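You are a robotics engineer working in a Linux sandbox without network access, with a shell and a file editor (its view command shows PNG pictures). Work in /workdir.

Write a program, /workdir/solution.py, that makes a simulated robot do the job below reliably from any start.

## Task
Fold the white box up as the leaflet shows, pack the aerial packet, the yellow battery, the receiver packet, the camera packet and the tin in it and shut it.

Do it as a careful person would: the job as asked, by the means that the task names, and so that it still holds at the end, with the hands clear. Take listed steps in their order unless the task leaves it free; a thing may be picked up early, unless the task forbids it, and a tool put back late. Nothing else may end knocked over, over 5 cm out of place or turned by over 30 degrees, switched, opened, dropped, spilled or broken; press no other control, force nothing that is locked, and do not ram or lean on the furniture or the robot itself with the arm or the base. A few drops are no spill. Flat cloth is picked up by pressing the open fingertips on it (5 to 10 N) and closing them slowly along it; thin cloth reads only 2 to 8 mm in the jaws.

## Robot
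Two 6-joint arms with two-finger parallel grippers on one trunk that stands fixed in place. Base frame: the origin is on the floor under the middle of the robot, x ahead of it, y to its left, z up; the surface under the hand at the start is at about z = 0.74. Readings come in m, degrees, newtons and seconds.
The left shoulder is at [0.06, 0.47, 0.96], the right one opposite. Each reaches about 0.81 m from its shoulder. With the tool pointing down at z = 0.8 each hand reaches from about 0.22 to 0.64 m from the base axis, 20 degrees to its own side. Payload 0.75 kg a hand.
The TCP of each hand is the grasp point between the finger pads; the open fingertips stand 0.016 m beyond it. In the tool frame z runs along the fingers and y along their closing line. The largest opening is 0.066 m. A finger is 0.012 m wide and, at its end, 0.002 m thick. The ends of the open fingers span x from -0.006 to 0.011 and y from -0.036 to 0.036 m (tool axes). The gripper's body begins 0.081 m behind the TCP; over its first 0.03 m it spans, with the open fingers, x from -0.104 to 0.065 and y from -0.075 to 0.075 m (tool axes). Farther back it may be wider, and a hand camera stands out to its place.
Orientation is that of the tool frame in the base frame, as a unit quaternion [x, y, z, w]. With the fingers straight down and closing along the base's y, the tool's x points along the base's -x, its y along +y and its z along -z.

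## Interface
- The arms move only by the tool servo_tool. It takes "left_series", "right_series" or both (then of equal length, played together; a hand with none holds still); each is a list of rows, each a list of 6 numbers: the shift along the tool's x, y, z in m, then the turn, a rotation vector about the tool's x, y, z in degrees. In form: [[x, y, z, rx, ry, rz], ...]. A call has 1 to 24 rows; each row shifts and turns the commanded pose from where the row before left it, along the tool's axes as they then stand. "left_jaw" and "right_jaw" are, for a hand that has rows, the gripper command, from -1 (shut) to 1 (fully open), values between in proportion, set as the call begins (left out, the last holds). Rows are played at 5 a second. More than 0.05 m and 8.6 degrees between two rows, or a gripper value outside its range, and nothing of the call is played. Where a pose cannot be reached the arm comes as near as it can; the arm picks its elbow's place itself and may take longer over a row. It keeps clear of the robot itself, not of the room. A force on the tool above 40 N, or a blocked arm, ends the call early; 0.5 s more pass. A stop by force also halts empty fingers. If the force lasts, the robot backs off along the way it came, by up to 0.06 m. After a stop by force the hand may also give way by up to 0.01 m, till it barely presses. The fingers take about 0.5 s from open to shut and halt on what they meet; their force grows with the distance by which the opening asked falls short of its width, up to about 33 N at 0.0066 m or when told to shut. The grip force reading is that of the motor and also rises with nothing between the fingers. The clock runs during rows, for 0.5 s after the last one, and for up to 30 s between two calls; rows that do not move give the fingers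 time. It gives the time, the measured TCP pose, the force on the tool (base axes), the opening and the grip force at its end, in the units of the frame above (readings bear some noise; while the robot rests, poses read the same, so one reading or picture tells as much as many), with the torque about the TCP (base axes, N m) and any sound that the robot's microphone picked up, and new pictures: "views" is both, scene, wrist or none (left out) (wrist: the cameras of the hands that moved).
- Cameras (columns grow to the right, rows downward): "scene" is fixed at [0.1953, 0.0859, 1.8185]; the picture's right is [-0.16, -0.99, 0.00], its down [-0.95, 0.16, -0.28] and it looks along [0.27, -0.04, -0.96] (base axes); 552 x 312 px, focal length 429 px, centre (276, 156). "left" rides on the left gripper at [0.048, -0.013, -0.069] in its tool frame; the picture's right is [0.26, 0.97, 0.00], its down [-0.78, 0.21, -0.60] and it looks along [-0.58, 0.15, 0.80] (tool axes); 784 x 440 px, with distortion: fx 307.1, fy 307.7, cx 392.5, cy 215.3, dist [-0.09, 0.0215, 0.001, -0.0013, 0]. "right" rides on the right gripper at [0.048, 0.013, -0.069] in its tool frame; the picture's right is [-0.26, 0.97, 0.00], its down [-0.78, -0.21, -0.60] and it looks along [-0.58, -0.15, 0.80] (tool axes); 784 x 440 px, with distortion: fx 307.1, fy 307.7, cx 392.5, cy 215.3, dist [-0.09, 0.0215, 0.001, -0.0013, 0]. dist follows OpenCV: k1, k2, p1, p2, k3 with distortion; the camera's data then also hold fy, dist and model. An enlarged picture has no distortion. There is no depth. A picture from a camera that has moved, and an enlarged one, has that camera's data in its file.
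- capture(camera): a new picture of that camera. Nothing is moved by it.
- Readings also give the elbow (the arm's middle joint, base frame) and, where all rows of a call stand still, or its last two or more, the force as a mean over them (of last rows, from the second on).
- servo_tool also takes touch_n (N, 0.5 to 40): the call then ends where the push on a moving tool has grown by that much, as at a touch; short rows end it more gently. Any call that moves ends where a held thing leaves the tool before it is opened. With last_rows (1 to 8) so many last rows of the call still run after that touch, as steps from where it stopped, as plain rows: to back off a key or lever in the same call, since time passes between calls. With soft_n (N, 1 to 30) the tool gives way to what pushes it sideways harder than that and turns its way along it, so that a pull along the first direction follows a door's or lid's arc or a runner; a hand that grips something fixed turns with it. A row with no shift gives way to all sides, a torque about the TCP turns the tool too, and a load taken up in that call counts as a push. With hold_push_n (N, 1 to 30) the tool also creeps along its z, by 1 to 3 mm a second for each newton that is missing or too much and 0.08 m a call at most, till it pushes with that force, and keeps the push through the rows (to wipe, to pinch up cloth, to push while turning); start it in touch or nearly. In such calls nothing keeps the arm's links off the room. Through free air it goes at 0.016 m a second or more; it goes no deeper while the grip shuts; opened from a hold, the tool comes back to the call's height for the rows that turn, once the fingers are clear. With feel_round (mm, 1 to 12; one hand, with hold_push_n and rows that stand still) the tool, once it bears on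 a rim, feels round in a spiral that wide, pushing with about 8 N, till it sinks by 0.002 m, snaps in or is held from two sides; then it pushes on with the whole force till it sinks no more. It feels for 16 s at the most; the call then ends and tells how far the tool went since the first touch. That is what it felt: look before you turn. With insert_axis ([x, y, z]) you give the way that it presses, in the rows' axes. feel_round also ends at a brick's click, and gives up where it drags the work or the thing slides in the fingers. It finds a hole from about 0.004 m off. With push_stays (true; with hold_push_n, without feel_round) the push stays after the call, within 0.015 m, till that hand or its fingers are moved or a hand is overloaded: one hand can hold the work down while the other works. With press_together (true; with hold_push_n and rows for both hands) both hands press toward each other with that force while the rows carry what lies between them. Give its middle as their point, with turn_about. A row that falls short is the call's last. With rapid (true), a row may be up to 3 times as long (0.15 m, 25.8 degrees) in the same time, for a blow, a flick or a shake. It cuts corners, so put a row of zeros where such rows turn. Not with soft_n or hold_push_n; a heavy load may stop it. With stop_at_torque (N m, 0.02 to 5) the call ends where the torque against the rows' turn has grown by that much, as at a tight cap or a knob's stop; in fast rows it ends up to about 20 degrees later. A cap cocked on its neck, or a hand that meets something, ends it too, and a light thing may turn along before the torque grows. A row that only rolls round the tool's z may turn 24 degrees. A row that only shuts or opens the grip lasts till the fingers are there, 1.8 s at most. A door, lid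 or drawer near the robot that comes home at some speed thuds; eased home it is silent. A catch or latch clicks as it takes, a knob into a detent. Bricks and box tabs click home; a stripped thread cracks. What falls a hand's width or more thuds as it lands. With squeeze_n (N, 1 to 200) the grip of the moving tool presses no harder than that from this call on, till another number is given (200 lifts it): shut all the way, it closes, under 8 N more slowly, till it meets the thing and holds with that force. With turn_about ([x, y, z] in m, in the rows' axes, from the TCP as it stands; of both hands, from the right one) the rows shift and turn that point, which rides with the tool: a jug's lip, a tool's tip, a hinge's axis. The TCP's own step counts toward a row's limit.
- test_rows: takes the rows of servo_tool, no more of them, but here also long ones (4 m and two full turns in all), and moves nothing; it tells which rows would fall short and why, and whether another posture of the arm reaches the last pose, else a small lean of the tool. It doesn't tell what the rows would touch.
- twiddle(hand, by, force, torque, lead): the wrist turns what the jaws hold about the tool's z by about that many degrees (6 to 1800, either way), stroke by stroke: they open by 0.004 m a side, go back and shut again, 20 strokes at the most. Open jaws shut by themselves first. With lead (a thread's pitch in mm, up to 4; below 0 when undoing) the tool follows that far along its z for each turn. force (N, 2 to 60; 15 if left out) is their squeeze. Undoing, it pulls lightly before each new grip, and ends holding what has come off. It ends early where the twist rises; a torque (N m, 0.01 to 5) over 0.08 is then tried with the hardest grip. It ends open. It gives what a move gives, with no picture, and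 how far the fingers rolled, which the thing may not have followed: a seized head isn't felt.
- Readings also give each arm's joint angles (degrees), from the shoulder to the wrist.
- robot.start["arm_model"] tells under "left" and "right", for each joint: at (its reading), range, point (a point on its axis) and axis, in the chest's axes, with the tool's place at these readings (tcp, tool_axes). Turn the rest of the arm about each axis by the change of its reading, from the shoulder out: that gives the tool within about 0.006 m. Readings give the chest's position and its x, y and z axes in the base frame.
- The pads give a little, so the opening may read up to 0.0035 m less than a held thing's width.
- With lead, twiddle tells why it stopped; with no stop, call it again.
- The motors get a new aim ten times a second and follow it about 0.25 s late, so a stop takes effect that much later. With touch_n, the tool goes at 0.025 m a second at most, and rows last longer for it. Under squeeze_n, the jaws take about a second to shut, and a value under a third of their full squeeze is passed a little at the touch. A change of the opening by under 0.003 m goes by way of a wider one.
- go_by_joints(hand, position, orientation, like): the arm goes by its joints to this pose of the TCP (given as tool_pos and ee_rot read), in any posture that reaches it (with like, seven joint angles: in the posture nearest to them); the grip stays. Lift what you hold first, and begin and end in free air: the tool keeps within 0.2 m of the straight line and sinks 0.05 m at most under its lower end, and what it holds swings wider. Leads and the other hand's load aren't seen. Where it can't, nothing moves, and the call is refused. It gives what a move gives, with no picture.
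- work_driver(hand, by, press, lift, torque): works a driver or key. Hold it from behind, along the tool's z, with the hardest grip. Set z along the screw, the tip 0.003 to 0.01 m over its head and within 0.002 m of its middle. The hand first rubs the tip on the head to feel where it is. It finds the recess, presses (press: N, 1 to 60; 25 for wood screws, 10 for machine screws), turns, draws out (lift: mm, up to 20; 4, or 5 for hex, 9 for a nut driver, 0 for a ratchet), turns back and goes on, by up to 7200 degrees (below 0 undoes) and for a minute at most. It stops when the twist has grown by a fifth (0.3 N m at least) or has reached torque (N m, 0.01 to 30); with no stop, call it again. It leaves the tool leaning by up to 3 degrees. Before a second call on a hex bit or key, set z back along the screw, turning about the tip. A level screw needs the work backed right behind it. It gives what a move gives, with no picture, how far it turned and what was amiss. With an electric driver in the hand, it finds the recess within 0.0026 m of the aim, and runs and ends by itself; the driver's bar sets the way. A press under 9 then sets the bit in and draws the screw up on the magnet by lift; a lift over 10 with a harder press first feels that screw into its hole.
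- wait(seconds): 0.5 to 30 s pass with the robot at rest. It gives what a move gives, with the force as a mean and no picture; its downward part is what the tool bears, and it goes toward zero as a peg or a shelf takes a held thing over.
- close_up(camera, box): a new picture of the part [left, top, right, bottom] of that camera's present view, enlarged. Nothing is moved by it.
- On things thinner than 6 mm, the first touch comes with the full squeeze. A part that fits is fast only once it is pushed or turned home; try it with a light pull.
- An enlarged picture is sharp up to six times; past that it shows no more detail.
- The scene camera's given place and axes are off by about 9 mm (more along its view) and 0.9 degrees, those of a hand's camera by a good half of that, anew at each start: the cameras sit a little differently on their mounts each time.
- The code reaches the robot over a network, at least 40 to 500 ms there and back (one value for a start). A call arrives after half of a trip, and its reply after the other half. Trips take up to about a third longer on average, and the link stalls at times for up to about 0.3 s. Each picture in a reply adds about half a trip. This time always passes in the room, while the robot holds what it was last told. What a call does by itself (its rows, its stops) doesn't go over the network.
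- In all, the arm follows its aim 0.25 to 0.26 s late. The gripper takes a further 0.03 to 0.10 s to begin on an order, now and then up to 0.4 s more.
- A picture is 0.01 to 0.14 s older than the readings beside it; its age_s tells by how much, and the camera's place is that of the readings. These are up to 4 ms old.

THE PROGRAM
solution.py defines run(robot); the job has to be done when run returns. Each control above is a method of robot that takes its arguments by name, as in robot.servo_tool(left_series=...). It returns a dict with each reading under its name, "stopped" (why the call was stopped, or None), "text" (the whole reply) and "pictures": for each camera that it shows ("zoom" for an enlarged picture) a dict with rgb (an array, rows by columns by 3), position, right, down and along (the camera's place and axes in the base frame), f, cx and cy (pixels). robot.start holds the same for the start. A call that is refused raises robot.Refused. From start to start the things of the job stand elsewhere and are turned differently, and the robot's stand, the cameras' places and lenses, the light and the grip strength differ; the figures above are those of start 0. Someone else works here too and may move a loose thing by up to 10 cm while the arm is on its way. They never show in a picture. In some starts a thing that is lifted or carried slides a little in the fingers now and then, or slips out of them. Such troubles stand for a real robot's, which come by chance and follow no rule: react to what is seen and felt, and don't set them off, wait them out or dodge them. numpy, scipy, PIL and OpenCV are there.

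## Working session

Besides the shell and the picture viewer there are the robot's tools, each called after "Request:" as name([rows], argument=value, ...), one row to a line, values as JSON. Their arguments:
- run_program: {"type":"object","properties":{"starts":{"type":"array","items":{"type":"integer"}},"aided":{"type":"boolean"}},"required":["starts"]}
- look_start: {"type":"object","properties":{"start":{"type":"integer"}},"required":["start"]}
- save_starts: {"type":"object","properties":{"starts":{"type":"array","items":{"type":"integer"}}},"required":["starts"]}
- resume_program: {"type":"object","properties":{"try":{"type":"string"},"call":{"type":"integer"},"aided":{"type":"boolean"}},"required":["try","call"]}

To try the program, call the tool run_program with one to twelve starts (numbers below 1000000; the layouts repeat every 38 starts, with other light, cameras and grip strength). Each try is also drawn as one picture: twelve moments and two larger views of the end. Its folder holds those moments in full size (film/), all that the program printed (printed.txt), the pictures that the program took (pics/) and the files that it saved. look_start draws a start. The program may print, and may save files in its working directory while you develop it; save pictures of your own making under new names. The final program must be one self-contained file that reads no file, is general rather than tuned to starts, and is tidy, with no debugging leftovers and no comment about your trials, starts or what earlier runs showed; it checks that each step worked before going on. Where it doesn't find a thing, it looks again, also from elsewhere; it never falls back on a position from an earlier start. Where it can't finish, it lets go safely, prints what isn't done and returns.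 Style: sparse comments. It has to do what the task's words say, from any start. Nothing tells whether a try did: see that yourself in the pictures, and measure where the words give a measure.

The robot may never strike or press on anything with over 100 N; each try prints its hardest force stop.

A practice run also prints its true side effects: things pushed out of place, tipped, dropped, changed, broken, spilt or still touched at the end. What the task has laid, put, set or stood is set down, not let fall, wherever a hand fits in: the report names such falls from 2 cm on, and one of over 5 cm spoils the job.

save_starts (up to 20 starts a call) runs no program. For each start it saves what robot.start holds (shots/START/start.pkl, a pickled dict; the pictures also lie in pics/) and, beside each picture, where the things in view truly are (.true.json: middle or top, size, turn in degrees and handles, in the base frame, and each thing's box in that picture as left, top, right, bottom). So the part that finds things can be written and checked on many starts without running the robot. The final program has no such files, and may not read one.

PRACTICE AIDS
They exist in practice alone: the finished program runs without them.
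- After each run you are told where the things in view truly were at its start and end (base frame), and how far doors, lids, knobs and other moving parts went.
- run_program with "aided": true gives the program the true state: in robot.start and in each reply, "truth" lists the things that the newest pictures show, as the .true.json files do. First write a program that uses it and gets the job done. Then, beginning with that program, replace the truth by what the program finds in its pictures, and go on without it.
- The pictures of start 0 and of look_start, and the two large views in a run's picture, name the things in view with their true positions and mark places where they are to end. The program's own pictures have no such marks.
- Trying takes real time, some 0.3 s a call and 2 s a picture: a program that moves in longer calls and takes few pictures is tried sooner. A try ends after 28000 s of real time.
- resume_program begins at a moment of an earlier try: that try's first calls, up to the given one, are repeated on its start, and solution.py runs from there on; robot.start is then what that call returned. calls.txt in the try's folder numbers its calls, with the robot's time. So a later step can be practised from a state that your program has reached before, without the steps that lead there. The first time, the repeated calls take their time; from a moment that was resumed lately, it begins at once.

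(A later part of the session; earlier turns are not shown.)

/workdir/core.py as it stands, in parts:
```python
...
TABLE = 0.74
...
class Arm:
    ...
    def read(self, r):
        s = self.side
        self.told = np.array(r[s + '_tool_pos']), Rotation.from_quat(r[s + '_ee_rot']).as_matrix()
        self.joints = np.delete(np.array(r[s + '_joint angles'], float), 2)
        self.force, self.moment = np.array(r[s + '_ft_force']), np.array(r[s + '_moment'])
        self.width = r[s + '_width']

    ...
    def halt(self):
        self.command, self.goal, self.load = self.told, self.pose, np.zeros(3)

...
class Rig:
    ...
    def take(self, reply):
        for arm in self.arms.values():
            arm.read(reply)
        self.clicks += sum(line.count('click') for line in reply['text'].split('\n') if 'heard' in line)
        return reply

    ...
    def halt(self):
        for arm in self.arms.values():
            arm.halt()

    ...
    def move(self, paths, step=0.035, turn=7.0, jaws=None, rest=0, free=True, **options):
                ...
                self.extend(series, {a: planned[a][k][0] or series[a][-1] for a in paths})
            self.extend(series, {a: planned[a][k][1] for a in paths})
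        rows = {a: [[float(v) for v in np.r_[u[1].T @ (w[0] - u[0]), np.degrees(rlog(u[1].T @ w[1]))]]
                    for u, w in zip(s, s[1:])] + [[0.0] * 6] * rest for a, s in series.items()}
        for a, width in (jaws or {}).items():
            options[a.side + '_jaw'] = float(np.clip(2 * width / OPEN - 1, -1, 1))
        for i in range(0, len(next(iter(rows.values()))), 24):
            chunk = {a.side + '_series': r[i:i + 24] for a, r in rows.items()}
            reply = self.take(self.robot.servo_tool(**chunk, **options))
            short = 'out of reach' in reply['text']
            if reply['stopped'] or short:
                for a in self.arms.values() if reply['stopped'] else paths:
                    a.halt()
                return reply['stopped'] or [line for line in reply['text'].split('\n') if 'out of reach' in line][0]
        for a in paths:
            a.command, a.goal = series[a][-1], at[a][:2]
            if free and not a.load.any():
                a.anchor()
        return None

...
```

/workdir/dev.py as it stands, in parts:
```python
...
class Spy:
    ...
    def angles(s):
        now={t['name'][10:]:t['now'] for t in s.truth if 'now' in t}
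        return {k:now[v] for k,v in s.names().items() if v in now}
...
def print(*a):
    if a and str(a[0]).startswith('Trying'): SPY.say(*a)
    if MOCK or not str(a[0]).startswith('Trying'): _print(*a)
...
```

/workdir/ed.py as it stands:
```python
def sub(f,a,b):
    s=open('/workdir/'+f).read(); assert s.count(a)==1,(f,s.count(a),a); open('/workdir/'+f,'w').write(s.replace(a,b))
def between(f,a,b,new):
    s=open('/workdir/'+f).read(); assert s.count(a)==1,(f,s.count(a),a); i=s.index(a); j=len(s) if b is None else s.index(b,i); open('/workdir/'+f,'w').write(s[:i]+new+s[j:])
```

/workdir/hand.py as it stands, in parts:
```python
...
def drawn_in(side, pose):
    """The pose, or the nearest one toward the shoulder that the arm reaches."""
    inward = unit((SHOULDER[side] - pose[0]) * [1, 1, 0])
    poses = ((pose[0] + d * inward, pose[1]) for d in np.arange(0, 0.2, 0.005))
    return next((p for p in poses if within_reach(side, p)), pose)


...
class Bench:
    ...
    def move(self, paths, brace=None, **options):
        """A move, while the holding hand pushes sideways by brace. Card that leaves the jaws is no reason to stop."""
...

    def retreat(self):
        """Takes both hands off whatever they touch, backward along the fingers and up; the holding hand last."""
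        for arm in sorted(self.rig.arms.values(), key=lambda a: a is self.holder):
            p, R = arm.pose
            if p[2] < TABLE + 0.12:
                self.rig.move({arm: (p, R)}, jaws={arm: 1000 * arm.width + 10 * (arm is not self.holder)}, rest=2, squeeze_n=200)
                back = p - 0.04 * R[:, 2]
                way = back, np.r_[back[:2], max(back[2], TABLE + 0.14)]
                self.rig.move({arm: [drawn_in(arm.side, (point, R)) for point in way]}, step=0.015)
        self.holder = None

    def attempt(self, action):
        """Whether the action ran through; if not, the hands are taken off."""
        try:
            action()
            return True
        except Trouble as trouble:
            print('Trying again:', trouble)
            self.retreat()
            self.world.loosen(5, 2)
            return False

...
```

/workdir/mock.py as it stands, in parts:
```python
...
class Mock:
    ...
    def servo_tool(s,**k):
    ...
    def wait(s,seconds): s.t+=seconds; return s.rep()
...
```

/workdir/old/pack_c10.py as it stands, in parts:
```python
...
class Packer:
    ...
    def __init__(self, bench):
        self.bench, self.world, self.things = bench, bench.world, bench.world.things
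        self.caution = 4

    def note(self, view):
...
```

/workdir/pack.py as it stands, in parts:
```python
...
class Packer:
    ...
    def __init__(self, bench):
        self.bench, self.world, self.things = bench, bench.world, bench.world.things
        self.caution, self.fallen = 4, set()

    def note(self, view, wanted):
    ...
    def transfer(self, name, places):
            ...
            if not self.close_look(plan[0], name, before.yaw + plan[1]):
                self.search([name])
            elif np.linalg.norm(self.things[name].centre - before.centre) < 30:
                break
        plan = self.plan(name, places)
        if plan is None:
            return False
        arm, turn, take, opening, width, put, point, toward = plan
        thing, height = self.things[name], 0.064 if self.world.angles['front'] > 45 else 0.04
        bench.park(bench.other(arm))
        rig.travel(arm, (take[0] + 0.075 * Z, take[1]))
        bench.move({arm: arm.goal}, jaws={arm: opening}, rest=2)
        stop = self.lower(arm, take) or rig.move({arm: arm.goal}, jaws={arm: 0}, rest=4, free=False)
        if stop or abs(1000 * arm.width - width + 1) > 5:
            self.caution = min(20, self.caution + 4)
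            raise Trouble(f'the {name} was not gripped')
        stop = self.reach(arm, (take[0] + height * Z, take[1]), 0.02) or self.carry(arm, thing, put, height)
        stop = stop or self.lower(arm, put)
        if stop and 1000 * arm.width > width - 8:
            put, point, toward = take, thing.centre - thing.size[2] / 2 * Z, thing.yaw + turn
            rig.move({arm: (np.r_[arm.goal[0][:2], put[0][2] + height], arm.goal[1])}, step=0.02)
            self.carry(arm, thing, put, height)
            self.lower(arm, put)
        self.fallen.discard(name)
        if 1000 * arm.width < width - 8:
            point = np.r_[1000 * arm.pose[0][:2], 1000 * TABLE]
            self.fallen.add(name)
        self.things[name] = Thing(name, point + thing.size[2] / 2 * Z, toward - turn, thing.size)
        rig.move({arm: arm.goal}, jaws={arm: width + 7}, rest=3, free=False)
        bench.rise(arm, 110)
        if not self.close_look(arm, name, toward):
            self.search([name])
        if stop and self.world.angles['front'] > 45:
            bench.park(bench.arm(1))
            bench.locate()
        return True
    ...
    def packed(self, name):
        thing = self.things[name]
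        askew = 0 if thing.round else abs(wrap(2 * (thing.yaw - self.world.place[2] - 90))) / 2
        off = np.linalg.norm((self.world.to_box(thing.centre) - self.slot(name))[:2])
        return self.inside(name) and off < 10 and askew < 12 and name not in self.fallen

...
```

```bash
cd /workdir && cat fold.py
```

```text
from hand import *

# ---------------------------------------------------------------- folding
# Creases spring back, so each one is bent well past its angle.

SIDES = {1: 'far', -1: 'near'}
ENDS = {1: 'back', -1: 'front'}


def ray(angle):
    return np.array([cos(angle), sin(angle)])


class Lever:
    """Turns a panel with the pad of an open hand on its edge. Places and forces are (outward, up) from the crease."""

    def __init__(self, bench, end, name, crease, length, along, tilt, lean=8):
        self.bench, self.arm, self.name, self.length = bench, bench.arm(end), name, length
        self.crease, self.out = np.array([*crease, 0.0]), PANELS[name][2]
        self.along, self.tilt, self.lean = along, tilt, lean
        self.pivot, self.aimed, self.turned, self.push, self.give = np.array([-1.5, 0.5]), 0, 0, 0, 0

    def tip(self):
        tip = self.bench.where(self.arm, -self.out) - self.crease
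        return np.array([tip @ self.out, tip[2]])

    def force(self):
        force = self.bench.felt(self.arm)
        return np.array([force @ self.out, force[2]])

    def pose(self, place, load=(0, 0, 0), lean=None):
        R, axes = shovel(self.out, lean or self.lean, self.tilt, self.along), np.array([self.out, Z, self.along])
        return self.bench.pose(self.crease + place @ axes[:2], R, -self.out, load=load @ axes)

    def arc(self, angle, push, drive, radius=None, lean=None):
        load = np.r_[drive * ray(angle + 90) - push * ray(angle), self.give * min(1, push / 8)]
        return self.pose(self.pivot + (radius or self.length) * ray(angle), load, lean)

    def go(self, path, brace=0, **options):
        self.bench.press({self.arm: path}, brace=brace * self.out, **{'step': 0.005, **options})

    def hover(self, outside, height):
        self.bench.travel(self.arm, self.pose((self.length + outside, 110)), OPEN)
        self.go(self.pose((self.length + outside, height)), step=0.03, free=True)

    def meet(self, angle=0, outside=0):
        """Sets the pad against the edge, as low as the table allows."""
        u, z = (self.length + 4) * ray(angle)
        self.go([self.pose((u + outside, z + 8)), self.pose((u, z + 6))], step=0.012, free=True)
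        height = z + 4
        for _ in range(8):
            self.go(self.pose((u, height)))
            above = self.tip()[1] - z
            if above < 0.8 or above < 2.5 and self.force()[1] > 8:
                break
            height -= np.clip(above, 1, 2)
        self.pivot[1], self.give = np.clip(above, -1, 1.5), 0
        self.go(self.arc(angle, 8, -3), 4)
        self.aimed = angle + 1

    def pry(self, wanted, angle):
        """Lifts the edge by friction, pushing on it with the wanted force and giving way along it; False if it slipped."""
        self.push, self.turned = 8, 0
        for _ in range(20):
            self.go(self.arc(self.aimed, self.push, 1), min(0.5 * self.push, 8))
            arm = self.tip() - self.pivot
            radius = np.linalg.norm(arm)
            if radius < self.length - 7.5:
                return False
            self.turned, pushed = azimuth(arm), self.force() @ arm / radius
            if self.turned > angle:
                return True
            self.push += np.clip(0.6 * (wanted - pushed), -3, 4)
            self.give = np.clip(self.give + 0.5 * self.bench.felt(self.arm) @ self.along, -10, 10)
            self.aimed += 4 * (pushed > wanted - 3 or self.turned > 3)
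        return False

    def leave(self):
        u, z = self.tip()
        self.go([self.pose((u + 3, z + 2)), self.pose((self.length + 8, z + 2)), self.pose((self.length + 6, z + 14))],
                step=0.01, free=True)

    def swing(self, top, deep, lay):
        """Carries the panel on to its top angle, while the pad slides onto its face."""
        def pose(angle):
            radius = self.length - deep * np.clip((angle - 40) / 35, 0, 1)
            return self.arc(angle, self.push * np.clip((75 - angle) / 40, 0, 1), 1 + angle / 40, radius, lean(angle))

        def lean(angle):
            return np.interp(angle, [60, top], [self.lean, lay])

        self.go([pose(angle) for angle in np.linspace(self.aimed + 4, top, 18)], 4, step=0.008)
        return [self.pose((self.length - deep) * ray(angle) + [0, 3], lean=lean(angle)) for angle in np.arange(top - 15, 55, -15)]

    def bear_down(self, top, deep, lay, wanted):
        """Leans on the panel a little more at a time, till it has the wanted angle."""
        for drive in 1 + top / 40 + np.arange(1, 9):
            self.bench.rig.wait(1.5)
            if azimuth(self.tip() - [0, CARD / 2]) + 2.4 > wanted:
                return
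            self.go(self.arc(top, 0, drive, self.length - deep, lay), 4)

    def fold(self, top, push, dwell=0, deep=12, lay=25, wanted=None):
        """A first pry gives the crease a slight set, so that for the second the pad gets below the edge."""
        angles = self.bench.world.angles
        self.hover(5, 30 + self.length * sin(min(angles[self.name], 60)))
        for more in (0, 2, -2, 4, 0, -3, 2, 5):
            self.bench.look(self.arm, choices({self.name: angles[self.name] + np.arange(-8, 13, 2)}))
            angle = angles[self.name]
            if angle > 40:
                self.aimed, self.push = angle - 30, 0
                break
            self.meet(max(0, angle - 8))
            if self.pry(10 if angle > 2.5 else push + more, max(20, angle + 5)) and angle > 2.5:
                break
            angles[self.name] = max(angle, 0.55 * (self.turned - 13))
            self.leave()
        else:
            raise Trouble(f'the {self.name} did not lift')
        back = self.swing(top, deep, lay)
        if wanted:
            self.bear_down(top, deep, lay, wanted)
        if dwell:
            self.bench.rig.wait(dwell)
        angles[self.name] = max(min(angle, top), 0.6 * (wanted or top) - 2)
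        self.go(back + [self.pose((0.6 * self.length, 75)), self.pose((30, 110))], step=0.012, free=True)


def hold_floor(bench, end, y, force=22):
    bench.hold(bench.arm(end), (0, y), pointing(-80 * end, 42), force)


def hold_lid(bench, point):
    bench.hold(bench.arm(-1), point, pointing(68, 42), 24)


def fold_side(bench, s, top=141, wanted=144):
    """The side has to stay nearly upright: leaning out, it would hold its ears up against the front wall's rim."""
    bench.station(*((0, 153) if s > 0 else (153, 0)), (-70, 0))
    hold_floor(bench, 1, 22, 24)
    lever = Lever(bench, -1, SIDES[s] + ' side', (101.5 * s, -30), 48.2, Y, 35 if s > 0 else 12)
    lever.fold(top, 14, 8, wanted=wanted)
    if wanted:
        bench.world.angles.update({f'{SIDES[s]} {end} ear': -12 for end in ENDS.values()})


def fold_ear(bench, s, end, gap):
    """One pad turns the ear in; then the other pinches it against the side, which the first one backs."""
    out, arm, name = s * X, bench.arm(end), f'{SIDES[s]} {ENDS[end]} ear'
    angles, tilt = bench.world.angles, 38 if s > 0 else 20

    def outer(x, y, z=14):
        return bench.pose([s * x, end * y, z], shovel(out, 6, tilt, -end * Y), -out)

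    def inner(x, y, width=54, z=16):
        return bench.pose([s * x, end * y, z], shovel(out, 0, tilt, -end * Y), out, width)

    behind = [(101.5 - 42 * sin(angle), 78.3 + 42 * cos(angle)) for angle in np.linspace(min(angles[name], -4) - 26, 0, 4)]
    reach = max(behind)[0] + 8
    bench.station(*((0, reach) if s > 0 else (reach, 0)), (40 * end, 170 * end))
    hold_floor(bench, -end, -55 * end, 18)
    if angles[name] < 50:
        bench.travel(arm, outer(*behind[0], 100), OPEN)
        bench.move({arm: outer(*behind[0], 70)})
        bench.look(arm)
        bench.move({arm: outer(*behind[0])}, step=0.02)
        bench.press({arm: [outer(*p) for p in behind[1:] + [(80, 115), (66, 98), (61, 82)]]}, step=0.01)
        bench.move({arm: [outer(60, 95), outer(70, 125), outer(75, 150)]}, step=0.015)
        angles[name] = 55
    else:
        bench.travel(arm, inner(76, 145, z=100), OPEN)
        bench.look(arm)
    bench.move({arm: inner(76, 145)}, jaws={arm: 54}, step=0.02)
    bench.press({arm: [inner(76, 104), inner(68, 86), inner(67, 72)]}, step=0.01)
    for x, y, width in ((67, 62, 36), (75, 50, 26), (100 - gap, 50, gap), (74, 52, 26), (66, 62, 36)):
        bench.press({arm: inner(x, y, width)}, jaws={arm: width}, step=0.004, rest=2)
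    angles[name] = 88
    bench.move({arm: [inner(66, 78, 40), inner(66, 98, 40), inner(66, 105, 40, 100)]}, step=0.015)


class Roll:
    """Rolls the front wall over its ears and pinches the tabs into their slots. Places are (inward, up) from its crease."""

    def __init__(self, bench):
        self.bench, self.arm, self.load = bench, bench.arm(-1), np.zeros(2)

    def pose(self, place, lean, width=2, load=(0, 0)):
        return self.bench.pose([0, place[0] - 81.7, place[1]], shovel(-Y, lean, 0, X), -Y, max(width, 2), [0, *load])

    def tip(self):
        return self.bench.where(self.arm, -Y)[1:] + [81.7, 0]

    def step(self, leading, backing, brace=5, most=10, inward=10):
        """Brings the two fingertips to their places, pushing by up to so many newtons."""
        lean, width = azimuth(leading - backing), min(OPEN, np.linalg.norm(leading - backing))
        for _ in range(3):
            self.load = np.clip(self.load, -most, [inward, most])
            self.bench.press({self.arm: self.pose(leading, lean, width, self.load)}, brace=-brace * Y, jaws={self.arm: width})
            miss = leading - self.tip()
            self.load += [0.9, 0.6] * miss
            if (abs(miss) < [1.5, 4]).all() or np.linalg.norm(self.arm.force) > 24:
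                return

    @staticmethod
    def fingers(front, rolled, radius):
        """The places of a fingertip on the inner wall, so far from the rim, and of one that backs the front wall."""
        up = 180 - front
        leading = [0, 1.5] + 47.9 * ray(up) + 6.9 * ray(up - min(90, 0.85 * rolled))
        leading += radius * ray(up - rolled) + 1.5 * ray(up - rolled + 90)
        return leading, [0, 1.5] + np.interp(rolled, [45, 90, 135, 150], [36, 33, 25, 20]) * ray(up) + 1.8 * ray(up + 90)

    def pinch(self, height, lean, width, down=0, squeeze=200):
        opening = 1000 * self.arm.width
        self.bench.press({self.arm: self.pose((opening - 1.5, height), lean, opening, (1, -down))},
                         jaws={self.arm: width}, step=0.004, turn=3, rest=3, squeeze_n=squeeze)

    def latch(self):
        """Pinches and rocks the two walls, and strokes the inner one down with a light grip, till both tabs click."""
        rig, clicks = self.bench.rig, self.bench.rig.clicks
        for down in (8, 12, 15):
            for pinch in ((24, 0, 20), (20, 0, 0), (20, -8, 0), (20, 4, 0), (20, -8, 0), (20, 2, 0),
                          (20, 2, 0, 0, 7), (10, 2, 0, down, 7), (10, 2, 20)):
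                self.pinch(*pinch)
                if rig.clicks > clicks + 1:
                    return True
        return False

    def edge_height(self):
        R, p = panel_frame('inner', self.bench.world.angles)
        return (R @ [0, -182.7, 0] + p)[2]

    def get_under(self):
        bench, arm, angles = self.bench, self.arm, self.bench.world.angles
        lever = Lever(bench, -1, 'front', (0, -81.7), 101, X, 0)
        lever.hover(5, 30 + self.edge_height())
        for more in (0, 2, -2, 4, None):
            bench.look(arm, choices({'front': [angles['front']], 'rim': range(0, 44, 3), 'inner': [0]}))
            if self.edge_height() > 9:
                break
            if more is None:
                raise Trouble('the front wall did not lift')
            lever.meet(max(0, math.degrees(self.edge_height() / 101) - 2))
            lever.pry(13 + more, 35)
            angles['rim'] = max(angles['rim'], 0.7 * (lever.turned - 10))
            lever.leave()
        bench.move({arm: [self.pose((-125, 70), 30), self.pose((-125, 25), 45), self.pose((-118, 11), 45)]}, jaws={arm: 0}, step=0.02)
        bench.move({arm: self.pose((-108, 7), 45)}, step=0.004)
        bench.press({arm: [self.pose((-100, 5.5), 45)] + [self.pose(78 * ray(180 - angle) + [0, 1.5], 45) for angle in (5, 20, 35, 50)]},
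                    step=0.01)

    def stand_up(self):
        """Raises the front wall: by the inner wall while that is straight enough, else from behind."""
        bench, angles = self.bench, self.bench.world.angles
        front, rolled = angles['front'], angles['rim'] + angles['inner']
        if front < 35:
            self.get_under()
            rolled = 36
        else:
            bench.travel(self.arm, self.pose((-70, 130), 30), 0 if rolled < 66 else OPEN)
            bench.move({self.arm: self.pose((-60, 70), 45) if rolled < 66 else self.pose((-40, 86), 70, OPEN)})
        angles.update(front=55, rim=45, inner=max(10, rolled - 45))
        if rolled < 66:
            for leading in (76 * ray(180 - angle) + [0, 1.5] for angle in (65, 80, 92)):
                self.step(leading, leading - 56 * ray(45), 3)
        else:
            for angle, lean, width in ((front - 10, 70, 66), (65, 70, 66), (78, 70, 66), (84, 60, 58), (84, 50, 50)):
                backing = self.fingers(angle, 45, 0)[1]
                self.step(backing + width * ray(lean), backing)
        return rolled

    def follow(self, *stages):
        for front, rolled, radius in stages:
            self.step(*self.fingers(front, rolled, radius), most=10 if rolled < 105 else 16, inward=np.interp(rolled, [70, 76, 100, 135], [3, 1, 1, 10]))
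            if rolled > 100 and np.linalg.norm(self.arm.force) > 35:
                raise Trouble('the inner wall is stuck')

    def run(self):
        bench, arm = self.bench, self.arm
        bench.station(0, 0)
        hold_floor(bench, 1, 45)
        begun = self.stand_up()
        radius = 26
        if begun < 80:
            self.follow(*(stage for stage in ((84, 36, 30), (85, 50, 28), (85, 65, 27), (84, 75, 26)) if stage[1] > begun - 12))
            radius = np.clip(np.linalg.norm(self.tip() - [1, 49.4]) - 6.9, 17, 29)
        # Pressed against the sides, the front wall would jam them before the rim has pushed the ears down.
        stages = (86.5, 77), (85.5, 87), (85.5, 95), (86.5, 101), (88, 109), (89, 121), (90, 135), (90, 150)
        self.follow(*((front, rolled, np.interp(rolled, [101, 150], [radius, 33])) for front, rolled in stages if rolled > min(begun - 12, 100)))
        if self.latch():
            bench.world.angles.update({'front': 90, 'rim': 80, 'inner': 100, 'near side': 89, 'far side': 89,
                                       'near front ear': 90, 'far front ear': 90})
            self.pinch(self.tip()[1], 0, 20)
            place, lean, width = self.tip() + [5, 0], 0, 32
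        else:
            bench.world.angles.update(front=52, rim=50, inner=60)
            self.pinch(22, 0, 20)
            self.load = np.zeros(2)
            self.follow((88, 150, 30), (82, 130, 30), (66, 112, 30))
            place, lean, width = np.array([5, 72]), 40, OPEN
        bench.press({arm: self.pose(place, lean, width)}, jaws={arm: width}, rest=3)
        bench.move({arm: self.pose(place + [0, 90], lean, width)})


def fold_wing(bench, s, top=150, dwell=5):
    bench.station(*((0, 141) if s > 0 else (141, 0)), (205, 290))
    hold_lid(bench, (0, 200))
    Lever(bench, 1, SIDES[s] + ' wing', (97.1 * s, 245), 40.3, -Y, 35 if s > 0 else 12).fold(top, 15 if s > 0 else 13, dwell, deep=10)


def fold_flap(bench, top=100):
    """The flap keeps some spring: that is what holds the lid shut."""
    bench.station(0, 0)
    hold_lid(bench, (-14, 208))
    Lever(bench, 1, 'flap', (25, 282.6), 40.2, X, 5, 14).fold(top, 17, deep=10, lay=20)


class Lid:
    """Raises and shuts the lid. Places are (y, z) in the middle plane of the box."""

    def __init__(self, bench):
        self.bench, self.rear, self.front = bench, bench.arm(1), bench.arm(-1)

    def behind(self, place, lean, width=0, load=(0, 0)):
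        return self.bench.pose([0, *place], shovel(Y, lean, 0, X), -Y, width, [0, *load])

    def before(self, place, lean, width=0, load=(0, 0)):
        return self.bench.pose([0, *place], shovel(-Y, lean, 0, X), -Y, width, [0, *load])

    def lift(self):
        """The lid's crease is the weaker one, so the back wall needs a finger of its own, wedged under the lid's hinge."""
        bench, rear, angles = self.bench, self.rear, self.bench.world.angles
        bench.station(0, 0, ease=4)
        bench.hold(self.front, bench.free_spot(), pointing(-90, -20), 24)
        if angles['back'] + angles['lid'] < 20:
            lever = Lever(bench, 1, 'lid', (0, 129.6), 154.5, X, 0)
            lever.hover(36, 60 + 150 * sin(angles['lid']))
            bench.look(rear)
            lever.meet(max(0, angles['lid'] - 2), 30)
            if not lever.pry(10, 30):
                raise Trouble('the lid did not lift')
            lever.swing(70, 8, 15)
            angles['lid'] = 22
            lever.go([lever.pose(p, lean=12) for p in (146 * ray(55), 146 * ray(40), (165, 100), (175, 160))], step=0.02, free=True)
        else:
            bench.travel(rear, self.behind((340, 170), 20))
        bench.move({rear: [self.behind((320, 120), 40), self.behind((300, 40), 57)]}, jaws={rear: 0}, step=0.02)
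        bench.press({rear: [self.behind(*p) for p in (((263, 30), 57), ((252, 60), 62), ((215, 108), 65), ((168, 138), 65),
                                                      ((140, 46), 62), ((141, 30), 52), ((140, 6), 47), ((121, 7), 47))]}, step=0.015)
        for angle in (25, 45, 60):
            load = 4.5 * np.array([-sin(angle), 0.5 * cos(angle)])
            pose = self.behind(37 * ray(angle) + [81.6, 1.5], np.interp(angle, [10, 50], [47, 60]), load=load)
            bench.press({rear: pose}, brace=-0.6 * load[0] * Y)
        angles.update(back=27, lid=36)
        bench.move({rear: [self.behind((125, 18), 54), self.behind((150, 20), 54)]}, step=0.015)
        bench.let_go()

    def on_flap(self, lid, flap):
        hinge = np.array([80.6, 47.7]) + 153 * ray(90 + lid)
        return hinge + 26 * ray(90 + lid + flap) + 1.5 * ray(lid + flap)

    def shut(self):
        """The rear hand stands the back wall up and lays the lid over; a front fingertip tucks the flap in."""
        bench, rear, front = self.bench, self.rear, self.front
        bench.travel(front, self.before((-125, 110), 50), 0)
        bench.move({front: [self.before((-105, 42), 50), self.before((-84, 42), 50)]}, step=0.02)
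        if bench.where(rear)[2] > 60:
            bench.travel(rear, self.behind((330, 130), 40), 0)
            bench.move({rear: [self.behind((290, 58), 60), self.behind((220, 32), 60)]}, step=0.02)
        bench.move({rear: [self.behind((175, 30), 60), self.behind((185, 22), 72, OPEN)]}, jaws={rear: OPEN}, step=0.02)
        for place, lean, push in (((135, 18), 72, 0), ((120, 20), 73, 2), ((108, 24), 75, 4), ((96, 28), 77, 6), ((83, 31), 78, 6),
                                  ((83, 33), 55, 6), ((83, 34), 35, 6), ((87, 35), 35, 0)):
            bench.press({rear: self.behind(place, lean, OPEN, (-push, -2 * (lean < 50))),
                         front: self.before((-84, 42), 50, load=(0.8 * push, 0))}, turn=4)
        bench.move({front: [self.before((-125, 44), 50), self.before((-120, 130), 63, 36), self.before(self.on_flap(56, 52), 63, 36)]},
                   jaws={front: 36}, step=0.02)
        for place, push, lean in ((self.on_flap(69, 52), 0, 35), (self.on_flap(69, 72), 3, 35), (self.on_flap(70, 88), 6, 34),
                                  (self.on_flap(71, 97), 8, 33), ((-66, 70), 11, 32), ((-66, 62), 11, 28), ((-66, 55), 11, 24)):
            bench.press({front: self.before(place, 63, 36, (push, -1 - 2 * (push > 10))),
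                         rear: self.behind((85, 35), lean, OPEN, (-0.7 * push, -2))}, step=0.004, turn=4)
        bench.press({front: self.before((-74, 57), 63, 36), rear: self.behind((87, 34), 23, OPEN, (0, -4))}, step=0.004)
        bench.move({front: [self.before((-95, 70), 60, 36), self.before((-100, 110), 40)]}, step=0.015)
        bench.press({front: [self.before((-55, 95), 40), self.before((-55, 56), 40, load=(0, -4)), self.before((-55, 51), 40, load=(0, -10))]},
                    jaws={front: 0})
        bench.world.angles.update(back=88, lid=92, flap=88)
        bench.move({rear: [self.behind((95, 45), 19, OPEN), self.behind((100, 110), 19, OPEN)]}, step=0.015)
        bench.move({front: [self.before((-55, 58), 40), self.before((-55, 120), 40)]}, step=0.01)
        bench.park(rear)
```

```bash
cd /workdir && python3 - <<'E'
import glob,re
n=0
for f in sorted(glob.glob('runs/0[5-6][0-9]_start*/log.txt')):
    L=open(f).read().split('\n')
    if not any('pack the things' in l for l in L): continue
    n+=1
    for i,l in enumerate(L):
        if 'left the tool' in l and '!!' in l:
            ctx=' '.join(L[max(0,i-2):i])
            if ' lower ' in ctx or 'lower' in L[i+1]:
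                print(f); print('\n'.join(x[:170] for x in L[i-2:i+7]))
print(n)
E
ls runs/058_start26 runs/066_start51
```

```text
runs/058_start7/log.txt
 711     l [84 505 79] w66 F[4 -0 -2] raw5 front=90 rim=81 inner=98 flap=52 NS=89 NFE=90 FS=89 FW=93
 716   lower None miss [-0 1 1] F [-0 -1 1] w66 at [497 440 764]
 724 !! stopped in row 1 (left hand): the held thing left the tool; the commanded pose is now the measured o
 724   lower None miss [1 -2 16] F [-2 1 3] w0 at [392 -64 767]
 726     l [-6 -7 106] w31 F[1 0 -2] raw3 front=90 rim=81 inner=98 NS=89 NFE=90 NBE=90 FS=89 FBE=88
 728     l [0 31 100] w66 F[-6 7 -1] raw11 front=90 rim=81 inner=98 NS=89 NFE=90 NBE=90 FS=89 FBE=88
 730 shot l pack_one/transfer/close_look true front=90 rim=81 inner=98 NS=89 NFE=90 NBE=90 FS=89 FBE=88
 730   accept 0.52 66 place [399.2 -65.8  -1.9] err [-7.8 -1.8 -0.9] 
 730   things aer [396 -68]89 e[-7 -4]-0 | yel [494 -407]98 e[-8 -10]-1 | tin [360 -402]39 e[-9 -5]68
runs/058_start8/log.txt
1060     r [-64 -397 82] w66 F[-1 -1 2] raw2 front=90 rim=79 flap=54 NFE=90 NBE=89 NW=90 FW=92
1066   lower None miss [-1 -0 -0] F [2 -0 3] w66 at [334 -464 763]
1069 !! stopped in row 12 (right hand): the held thing left the tool; the commanded pose is now the measured
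1071     r [91 -208 108] w50 F[1 0 -2] raw2 front=90 rim=79 inner=100 flap=54 NFE=90 NW=90 FS=89 FW=92
1073     r [97 -243 112] w66 F[-3 -1 -1] raw4 front=90 rim=79 inner=100 flap=54 NFE=90 NW=90 FS=89 FW=92
1075 shot r pack_one/transfer/close_look true front=90 rim=79 inner=100 flap=54 NFE=90 NW=90 FS=89 FW=92
1075   things tin [446 -313]81 e[13 7]-36
1075 transfer tin True [48 -244 11]
1076 CK pack_one t=1641
runs/062_start26/log.txt
 962     r [-12 -441 82] w66 F[0 0 3] raw3 flap=52 NBE=86 NW=92 FBE=86 FW=96
 968   lower None miss [1 -0 1] F [1 0 2] w66 at [382 -510 763]
 970 !! stopped in row 5 (right hand): the held thing left the tool; the commanded pose is now the measured 
 972     r [-13 -443 94] w50 F[-0 -1 -4] raw3 flap=52 NBE=86 NW=92 FBE=86 FW=96
 974     r [2 -468 113] w66 F[-3 0 0] raw4 flap=52 NBE=86 NW=92 FBE=86 FW=96
 976 shot r pack_one/transfer/close_look true flap=52 NBE=86 NW=92 FBE=86 FW=96
 976   things tin [376 -501]8 e[-4 2]-62
 976 transfer tin True [-16 -433 11]
 977 CK pack_one t=1279
runs/062_start35/log.txt
 663     r [-6 -456 81] w66 F[-3 0 1] raw4 front=90 rim=82 flap=50 NS=89 NBE=90 NW=90 FBE=86
 668   lower None miss [-0 0 1] F [1 -0 3] w66 at [388 -519 763]
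 671 !! stopped in row 2 (right hand): the held thing left the tool; the commanded pose is now the measured 
 673     r [-4 -456 94] w37 F[1 0 -4] raw4 front=90 rim=82 flap=50 NS=89 NBE=90 NW=90 FBE=86
 675     r [4 -475 112] w66 F[1 0 -1] raw2 front=90 rim=82 flap=50 NS=89 NBE=90 NW=90 FBE=86
 677 shot r pack_one/transfer/close_look true front=90 rim=82 flap=50 NS=89 NBE=90 NW=90 FBE=86
 677   things yel [385 -526]59 e[-8 -4]-1 | tin [440 -398]76 e[-7 -1]-19
 677 transfer yellow battery True [-8 -460 10]
 678 CK pack_one t=1113
runs/063_start27/log.txt
 663     r [45 -328 80] w66 F[-4 -1 1] raw4 front=90 rim=80 inner=99 flap=50 NFE=90 NW=93 FFE=90 FW=94
 668   lower None miss [-2 -0 0] F [-2 -0 2] w66 at [450 -398 763]
 671 !! stopped in row 2 (right hand): the held thing left the tool; the commanded pose is now the measured 
 673     r [47 -328 97] w37 F[0 -0 -3] raw3 front=90 rim=80 inner=99 flap=50 NFE=90 NW=93 FFE=90 FW=94
 675     r [61 -350 105] w66 F[-4 0 -0] raw5 front=90 rim=80 inner=99 flap=50 NFE=90 NW=93 FFE=90 FW=94
 677 shot r pack_one/transfer/close_look true front=90 rim=80 inner=99 flap=50 NFE=90 NW=93 FFE=90 FW=94
 677   things yel [444 -389]60 e[1 -1]-1
 677 transfer yellow battery True [42 -317 10]
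 678 CK pack_one t=1026
runs/063_start27/log.txt
 683     r [40 -319 80] w66 F[0 -1 2] raw2 front=90 rim=80 inner=99 flap=50 NFE=90 NW=93 FFE=90 FW=94
 689   lower None miss [-1 0 0] F [-0 -1 3] w66 at [444 -387 763]
 692 !! stopped in row 2 (right hand): the held thing left the tool; the commanded pose is now the measured 
 694     r [45 -318 95] w37 F[1 -0 -3] raw3 front=90 rim=80 inner=99 flap=50 NFE=90 NW=93 FFE=90 FW=94
 696     r [56 -339 104] w66 F[-4 0 0] raw4 front=90 rim=80 inner=99 flap=50 NFE=90 NW=93 FFE=90 FW=94
 698 shot r pack_one/transfer/close_look true front=90 rim=80 inner=99 flap=50 NFE=90 NW=93 FFE=90 FW=94
 698   things 
 701 shot r pack_one/transfer/close_look true front=90 rim=80 inner=99 flap=50 NFE=90 NW=93 FFE=90 FW=94
 701   things 
runs/063_start34/log.txt
 734     r [-89 -350 83] w66 F[0 1 4] raw4 front=90 rim=81 inner=98 flap=52 NFE=90 NW=91 FW=92
 740   lower None miss [-0 -1 0] F [-4 -0 3] w66 at [325 -419 763]
 742 !! stopped in row 6 (right hand): the held thing left the tool; the commanded pose is now the measured 
 744     r [-90 -350 90] w50 F[1 1 -3] raw3 front=90 rim=81 inner=98 flap=52 NFE=90 NW=91 FW=92
 746     r [-79 -371 107] w66 F[-3 -0 -0] raw3 front=90 rim=81 flap=52 NFE=90 NBE=88 NW=91 FW=92
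 748 shot r pack_one/transfer/close_look true front=90 rim=81 flap=52 NFE=90 NBE=88 NW=91 FW=92
 748   things cam [344 -6]105 e[2 24]14 | tin [319 -419]24 e[3 4]-36
 748 transfer tin True [-93 -350 11]
 749 CK pack_one t=1057
runs/063_start36/log.txt
1135     r [-12 -385 81] w66 F[-1 -0 4] raw4 front=90 rim=81 inner=98 flap=52 NBE=87 NW=92 FW=93
1140   lower None miss [-1 0 1] F [-4 -0 3] w66 at [372 -448 763]
1142 !! stopped in row 6 (right hand): the held thing left the tool; the commanded pose is now the measured 
1144     r [-12 -386 93] w50 F[1 0 -2] raw2 front=90 rim=81 inner=98 flap=52 NBE=87 NW=92 FW=93
1146     r [0 -417 118] w66 F[-3 -0 -0] raw3 front=90 rim=81 flap=52 NBE=87 NW=92 FBE=88 FW=93
1148 shot r pack_one/transfer/close_look true front=90 rim=81 flap=52 NBE=87 NW=92 FBE=88 FW=93
1148   things cam [333 -2]73 e[-2 27]-14 | tin [351 -428]97 e[9 9]-9
1148 transfer tin True [-30 -365 11]
1149 CK pack_one t=1576
runs/066_start51/log.txt
 693     l [83 550 82] w66 F[-4 0 1] raw4 front=90 rim=80 inner=99 flap=52 NS=89 NFE=90 NBE=86 FS=89 FFE=90
 698   lower None miss [-2 1 1] F [-0 -0 2] w66 at [474 484 763]
 703 !! stopped in row 4 (left hand): the held thing left the tool; the commanded pose is now the measured o
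 703   lower stopped in row 4 (left hand): the held thing left the tool; the commanded pose is now the measured one miss [0 4 38] F [2 -2 -1] w0 at [342 -35 766]
 705     l [-54 35 116] w43 F[1 -0 -3] raw3 front=90 rim=80 inner=99 NS=89 NFE=90 NBE=86 FS=89 FFE=90 FBE=86
 707     l [-42 68 106] w66 F[-4 6 0] raw9 front=90 rim=80 inner=99 NS=89 NFE=90 NBE=86 NW=91 FS=89 FBE=86
 709 shot l pack_one/transfer/close_look true front=90 rim=80 inner=99 NS=89 NFE=90 NBE=86 FS=89 FBE=86
 709   accept 0.48 80 place [398.8 -68.2   1. ] err [ 2.8  0.8 -0. ] 
 709   things aer [398 -66]94 e[3 0]0 | rec [344 -101]92 e[3 -3]0 | cam [343 -33]92 e[4 -1]1 | tin [377 -401]1 e[1 -2]-39
runs/067_start51/log.txt
 696     l [83 551 82] w66 F[-5 0 2] raw5 front=90 rim=80 inner=99 flap=52 NS=89 NFE=90 FS=89 FFE=90
 702   lower None miss [0 1 -0] F [-4 0 2] w66 at [474 484 763]
 706 !! stopped in row 8 (left hand): the held thing left the tool; the commanded pose is now the measured o
 708     l [-50 38 108] w43 F[2 -1 -2] raw3 front=90 rim=80 inner=99 NS=89 NFE=90 NBE=86 FS=89 FBE=86
 710     l [-39 70 108] w66 F[-2 5 1] raw6 front=90 rim=80 inner=99 NS=89 NFE=90 NBE=86 FS=89 FBE=86
 712 shot l pack_one/transfer/close_look true front=90 rim=80 inner=99 NS=89 NFE=90 NBE=86 FS=89 FBE=86
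 712   accept 0.49 80 place [398.2 -69.1   0.8] err [ 2.2 -0.1 -0.2] 
 712   things aer [397 -66]94 e[2 0]-0 | rec [344 -99]92 e[3 -1]0 | cam [353 -24]95 e[3 -1]1 | tin [376 -401]10 e[0 -2]-30
 716 shot r pack_one/transfer/locate true front=90 rim=80 inner=99 flap=52 NS=89 NFE=90 FS=89 FFE=90 FBE=86
52
runs/058_start26:
calls.txt
film
film.png
log.txt
pics
printed.txt
shots.pkl
solution.py

runs/066_start51:
calls.txt
film
film.png
log.txt
pics
printed.txt
shots.pkl
solution.py
```

```bash
cd /workdir && cat > solution.py <<'E'
def run(robot):
    print(robot.start['text'][:600])
    robot.wait(seconds=1)
E
sed -n '738,744p' runs/063_start34/calls.txt | cut -c1-260; sed -n '700,707p' runs/066_start51/calls.txt | cut -c1-260;  sed -n '12,20p' runs/067_start51/calls.txt | cut -c1-260
```

```text
738 1042.9 s servo_tool
739 1043.7 s servo_tool
740 1044.6 s servo_tool
741 1046.2 s servo_tool
742 1048.5 s servo_tool
743 1049.9 s servo_tool
744 1050.8 s servo_tool
700 974.7 s servo_tool
701 980.1 s servo_tool
702 982.4 s servo_tool
703 983.8 s servo_tool
704 985.1 s servo_tool
705 986.3 s servo_tool
706 987.3 s go_by_joints
707 988.7 s servo_tool
12 13.7 s go_by_joints
13 14.9 s wait
14 15.0 s capture
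15 16.3 s servo_tool
16 18.1 s go_by_joints
17 20.3 s go_by_joints
18 21.5 s wait
19 21.5 s capture
20 24.5 s go_by_joints
```

Request:
resume_program(try="063_start34", call=743, aided=true)

```text
start 34: the program ran to its end; ended at 1052 s after 1 calls; force stops 0; side effects: none; picture: runs/068_start34/film.png
truly, at the start (base frame, m): white box middle [0.482, -0.048, 0.741], turned 9.0 degrees; aerial packet middle [0.282, 0.278, 0.751], turned -97.0 degrees; white box inside top [0.481, -0.047, 0.743], turned 9.0 degrees; yellow battery middle [0.434, -0.352, 0.75], turned 38.0 degrees; receiver packet middle [0.368, 0.364, 0.75], turned -149.0 degrees; camera packet middle [0.511, 0.374, 0.751], turned -113.0 degrees; tin middle [0.318, -0.421, 0.751], turned 65.0 degrees; white box left front ear middle [0.375, -0.174, 0.741], turned to -0.0 degrees (shut 90.0, open 0.0); white box lid flap middle [0.434, 0.25, 0.741], turned to 0.0 degrees (shut 90.0, open 0.0); white box left side middle [0.358, -0.068, 0.741], turned to 0.0 degrees (shut 90.0, open 0.0); white box front wall middle [0.498, -0.153, 0.741], turned to -0.0 degrees (shut 90.0, open 0.0); white box wall top middle [0.503, -0.18, 0.741], turned to -0.0 degrees (shut 90.0, open 0.0); white box inner wall middle [0.507, -0.206, 0.741], turned to -0.0 degrees (shut 90.0, open 0.0); white box lid middle [0.449, 0.155, 0.741], turned to 0.0 degrees (shut 90.0, open 0.0); white box left lid wing middle [0.335, 0.14, 0.741], turned to 0.0 degrees (shut 90.0, open 0.0); white box right lid wing middle [0.563, 0.177, 0.741], turned to 0.0 degrees (shut 90.0, open 0.0)
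truly, at the end (base frame, m): white box middle [0.4, -0.068, 0.741], turned 1.0 degrees; aerial packet middle [0.391, -0.069, 0.754], turned 92.0 degrees; white box inside top [0.4, -0.066, 0.743], turned 1.0 degrees; yellow battery middle [0.458, -0.088, 0.753], turned 92.0 degrees; receiver packet middle [0.346, -0.1, 0.753], turned -88.0 degrees; camera packet middle [0.342, -0.03, 0.754], turned 91.0 degrees; tin middle [0.316, -0.423, 0.751], turned 60.0 degrees; white box lid flap middle [0.393, 0.227, 0.757], turned to 51.8 degrees (shut 90.0, open 0.0); white box left lid wing middle [0.299, 0.139, 0.76], turned to 90.7 degrees (shut 90.0, open 0.0); white box lid middle [0.395, 0.139, 0.741], turned to -0.0 degrees (shut 90.0, open 0.0); white box right lid wing middle [0.492, 0.144, 0.76], turned to 91.9 degrees (shut 90.0, open 0.0); white box wall top middle [0.402, -0.146, 0.79], turned to 81.0 degrees (shut 90.0, open 0.0); white box front wall middle [0.402, -0.149, 0.766], turned to 89.5 degrees (shut 90.0, open 0.0); white box inner wall middle [0.402, -0.142, 0.767], turned to 98.0 degrees (shut 90.0, open 0.0); white box back wall middle [0.398, 0.038, 0.741], turned to 0.0 degrees (shut 90.0, open 0.0); white box left back ear middle [0.323, 0.01, 0.766], turned to 87.9 degrees (shut 90.0, open 0.0)
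truly, parts that move: white box left front ear turns from 90 (shut) to 0 (open) degrees: -0 at the start, -21.7 to 161.5 on the way, 89.6 at the end; white box lid flap turns from 90 (shut) to 0 (open) degrees: 0 at the start, -0.1 to 104 on the way, 51.8 at the end; white box left side turns from 90 (shut) to 0 (open) degrees: 0 at the start, 0 to 143.9 on the way, 88.7 at the end; white box front wall turns from 90 (shut) to 0 (open) degrees: -0 at the start, -0 to 91.7 on the way, 89.5 at the end; white box wall top turns from 90 (shut) to 0 (open) degrees: -0 at the start, -0.2 to 98.7 on the way, 81 at the end; white box inner wall turns from 90 (shut) to 0 (open) degrees: -0 at the start, -1.4 to 119 on the way, 98 at the end; white box lid turns from 90 (shut) to 0 (open) degrees: 0 at the start, -0.3 to 0.1 on the way, -0 at the end; white box left lid wing turns from 90 (shut) to 0 (open) degrees: 0 at the start, 0 to 155.2 on the way, 90.7 at the end
t: 1049.9
left_tool_pos: [0.3621, 0.2693, 0.9444]
left_ee_rot: [-0.019, 1.0, 0.013, 0.005]
left_ft_force: [0.2, 0.0, -0.7]
left_mean force: [0.03, -0.38, 0.24]
left_moment: [0.06, 0.01, -0.02]
left_width: 0.0658
left_grasp_force: 0.0
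left_joint angles: [34.5, 4.9, 0.0, 106.6, -1.6, 69.0, 37.2]
left_elbow: [0.1298, 0.422, 1.254]
right_tool_pos: [0.3222, -0.42, 0.8238]
right_ee_rot: [-0.134, 0.989, 0.01, 0.058]
right_ft_force: [-1.9, -1.0, -1.6]
right_mean force: [-1.28, -0.89, -2.39]
right_moment: [0.08, -0.11, 0.0]
right_width: 0.0504
right_grasp_force: 0.1
right_joint angles: [10.2, 0.2, 0.0,
```

```bash
cd /workdir
cp core.py box.py eye.py hand.py fold.py pack.py main.py old/ 2>/dev/null; mkdir -p old/c11 && cp core.py box.py eye.py hand.py fold.py pack.py main.py dev.py old/c11/; awk 'length>130 {print FILENAME":"FNR": "length}' core.py box.py eye.py hand.py fold.py pack.py main.py | wc -l;  awk 'length>120 {n++} END{print n}' core.py box.py eye.py hand.py fold.py pack.py main.py; which black pyflakes ruff flake8 autopep8 yapf; python3 -c "import pyflakes" ; awk 'length>130 {print FILENAME":"FNR": "$0}' core.py box.py eye.py hand.py fold.py pack.py main.py | cut -c1-60
```

```text
26
87
core.py:135:                   ((0.001, 0.011, 0.006), (0.00
core.py:269:         return next((d for d in np.arange(0, 0.
core.py:291:                 reply = self.take(self.robot.go
eye.py:148:     rows += [[0, 0, s * x, y, 0, 1, 0, 0, 0, out
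eye.py:402:             ground, letters = np.percentile(cv2.
eye.py:565:             count, labels, stats, _ = cv2.connec
hand.py:175:         self.travel(arm, self.gaze(arm, np.r_[t
hand.py:271:         """Measures the box's place. Once the f
hand.py:295:         card = np.vstack([np.linspace(shape, np
fold.py:246:         bench.move({arm: [self.pose((-125, 70),
fold.py:248:         bench.press({arm: [self.pose((-100, 5.5
fold.py:273:             self.step(*self.fingers(front, roll
fold.py:288:         self.follow(*((front, rolled, np.interp
fold.py:307:     Lever(bench, 1, SIDES[s] + ' wing', (97.1 *
fold.py:343:             lever.go([lever.pose(p, lean=12) fo
fold.py:348:                                                
fold.py:370:         for place, lean, push in (((135, 18), 7
fold.py:374:         bench.move({front: [self.before((-125, 
fold.py:382:         bench.press({front: [self.before((-55, 
pack.py:45:             bench.travel(arm, bench.gaze(arm, ce
pack.py:55:         card = np.vstack([np.linspace(shape, np.
pack.py:97:         way = [drawn_in(arm.side, (np.r_[p[:2], 
pack.py:180:             if np.linalg.norm(swept[:, None] - 
main.py:29:             options = [{**option, **dict.fromkey
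main.py:34:             self.ensure(lambda: self.angles[side
main.py:46:             self.ensure(lambda: self.angles[sidewhich: no black in (/usr/local/sbin:/usr/local/bin:/usr/sbin:/usr/bin:/sbin:/bin)
which: no pyflakes in (/usr/local/sbin:/usr/local/bin:/usr/sbin:/usr/bin:/sbin:/bin)
which: no ruff in (/usr/local/sbin:/usr/local/bin:/usr/sbin:/usr/bin:/sbin:/bin)
which: no flake8 in (/usr/local/sbin:/usr/local/bin:/usr/sbin:/usr/bin:/sbin:/bin)
which: no autopep8 in (/usr/local/sbin:/usr/local/bin:/usr/sbin:/usr/bin:/sbin:/bin)
which: no yapf in (/usr/local/sbin:/usr/local/bin:/usr/sbin:/usr/bin:/sbin:/bin)
Traceback (most recent call last):
  File "<string>", line 1, in <module>
    import pyflakes
ModuleNotFoundError: No module named 'pyflakes'
```

```bash
cd /workdir && python3 - <<'E'
from ed import *
# behaviour changes
sub('pack.py',"        self.caution, self.fallen = 4, set()\n","        self.caution = 4\n")
sub('pack.py',"        self.fallen.discard(name)\n","")
sub('pack.py',"            self.fallen.add(name)\n","")
sub('pack.py'," and askew < 12 and name not in self.fallen"," and askew < 12")
sub('pack.py',"0.064 if self.world.angles['front'] > 45 else 0.04","0.058 if self.world.angles['front'] > 45 else 0.04")
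sub('hand.py',"        except Trouble as trouble:\n            print('Trying again:', trouble)\n","        except (Trouble, self.rig.robot.Refused) as trouble:\n            print('Trying again:', trouble)\n            if not isinstance(trouble, Trouble):\n                self.rig.halt()\n")
sub('hand.py',"""            if not isinstance(trouble, Trouble):
                self.rig.halt()
""","")
sub('hand.py',"        except (Trouble, self.rig.robot.Refused) as trouble:","        except Trouble as trouble:")
sub('core.py',"""            reply = self.take(self.robot.servo_tool(**chunk, **options))
""","""            try:
                reply = self.take(self.robot.servo_tool(**chunk, **options))
            except self.robot.Refused as refusal:
                self.halt()
                return str(refusal)
""")
between('hand.py','    def retreat(self):','    def attempt(','''    def retreat(self):
        """Takes both hands off whatever they touch, backward along the fingers and up; the holding hand last."""
        for arm in sorted(self.rig.arms.values(), key=lambda a: a is self.holder):
            p, R = arm.pose
            if p[2] < TABLE + 0.12:
                width, back = 1000 * arm.width + 10 * (arm is not self.holder), p - 0.04 * R[:, 2]
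                way = back, np.r_[back[:2], max(back[2], TABLE + 0.14)]
                with contextlib.suppress(Trouble):
                    self.rig.move({arm: (p, R)}, jaws={arm: width}, rest=2, squeeze_n=200)
                with contextlib.suppress(Trouble):
                    self.rig.move({arm: [drawn_in(arm.side, (point, R)) for point in way]}, step=0.015)
        self.holder = None

''')
E
cat > trace.py <<'E'
"""hash of all calls in a mock run: python3 trace.py N.."""
import mock,sys,io,contextlib,hashlib,os,dev,json
os.makedirs('/tmp/mock',exist_ok=True); os.chdir('/tmp/mock')
for n in map(int,sys.argv[1:]):
    M=mock.M=mock.Mock(n); M.found=False; h=hashlib.md5()
    for name in('servo_tool','go_by_joints','wait','capture'):
        def wrap_(f,name=name):
            def g(**k):
                h.update(json.dumps([name,{a:(dev.np.round(b,6)+0.0).tolist() if not isinstance(b,str) else b for a,b in k.items()}],sort_keys=True).encode()); return f(**k)
            return g
        setattr(M,name,wrap_(getattr(M,name)))
    with contextlib.redirect_stdout(io.StringIO()),contextlib.redirect_stderr(io.StringIO()): dev.run(M)
    print(n,M.n,h.hexdigest()[:10])
E
mv trace.py calls_hash.py; (OMP_NUM_THREADS=1 python3 calls_hash.py 0 24 > /tmp/h1 & OMP_NUM_THREADS=1 python3 calls_hash.py 26 12 > /tmp/h2; wait); cat /tmp/h1 /tmp/h2 | tee /tmp/h_before; mkdir -p old/c11b; cp core.py box.py eye.py hand.py fold.py pack.py main.py old/c11b/
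```

```text
0 712 10a36bd1f2
24 747 081dc3c0c1
26 893 bad81672d3
12 743 3711e50ce4
```

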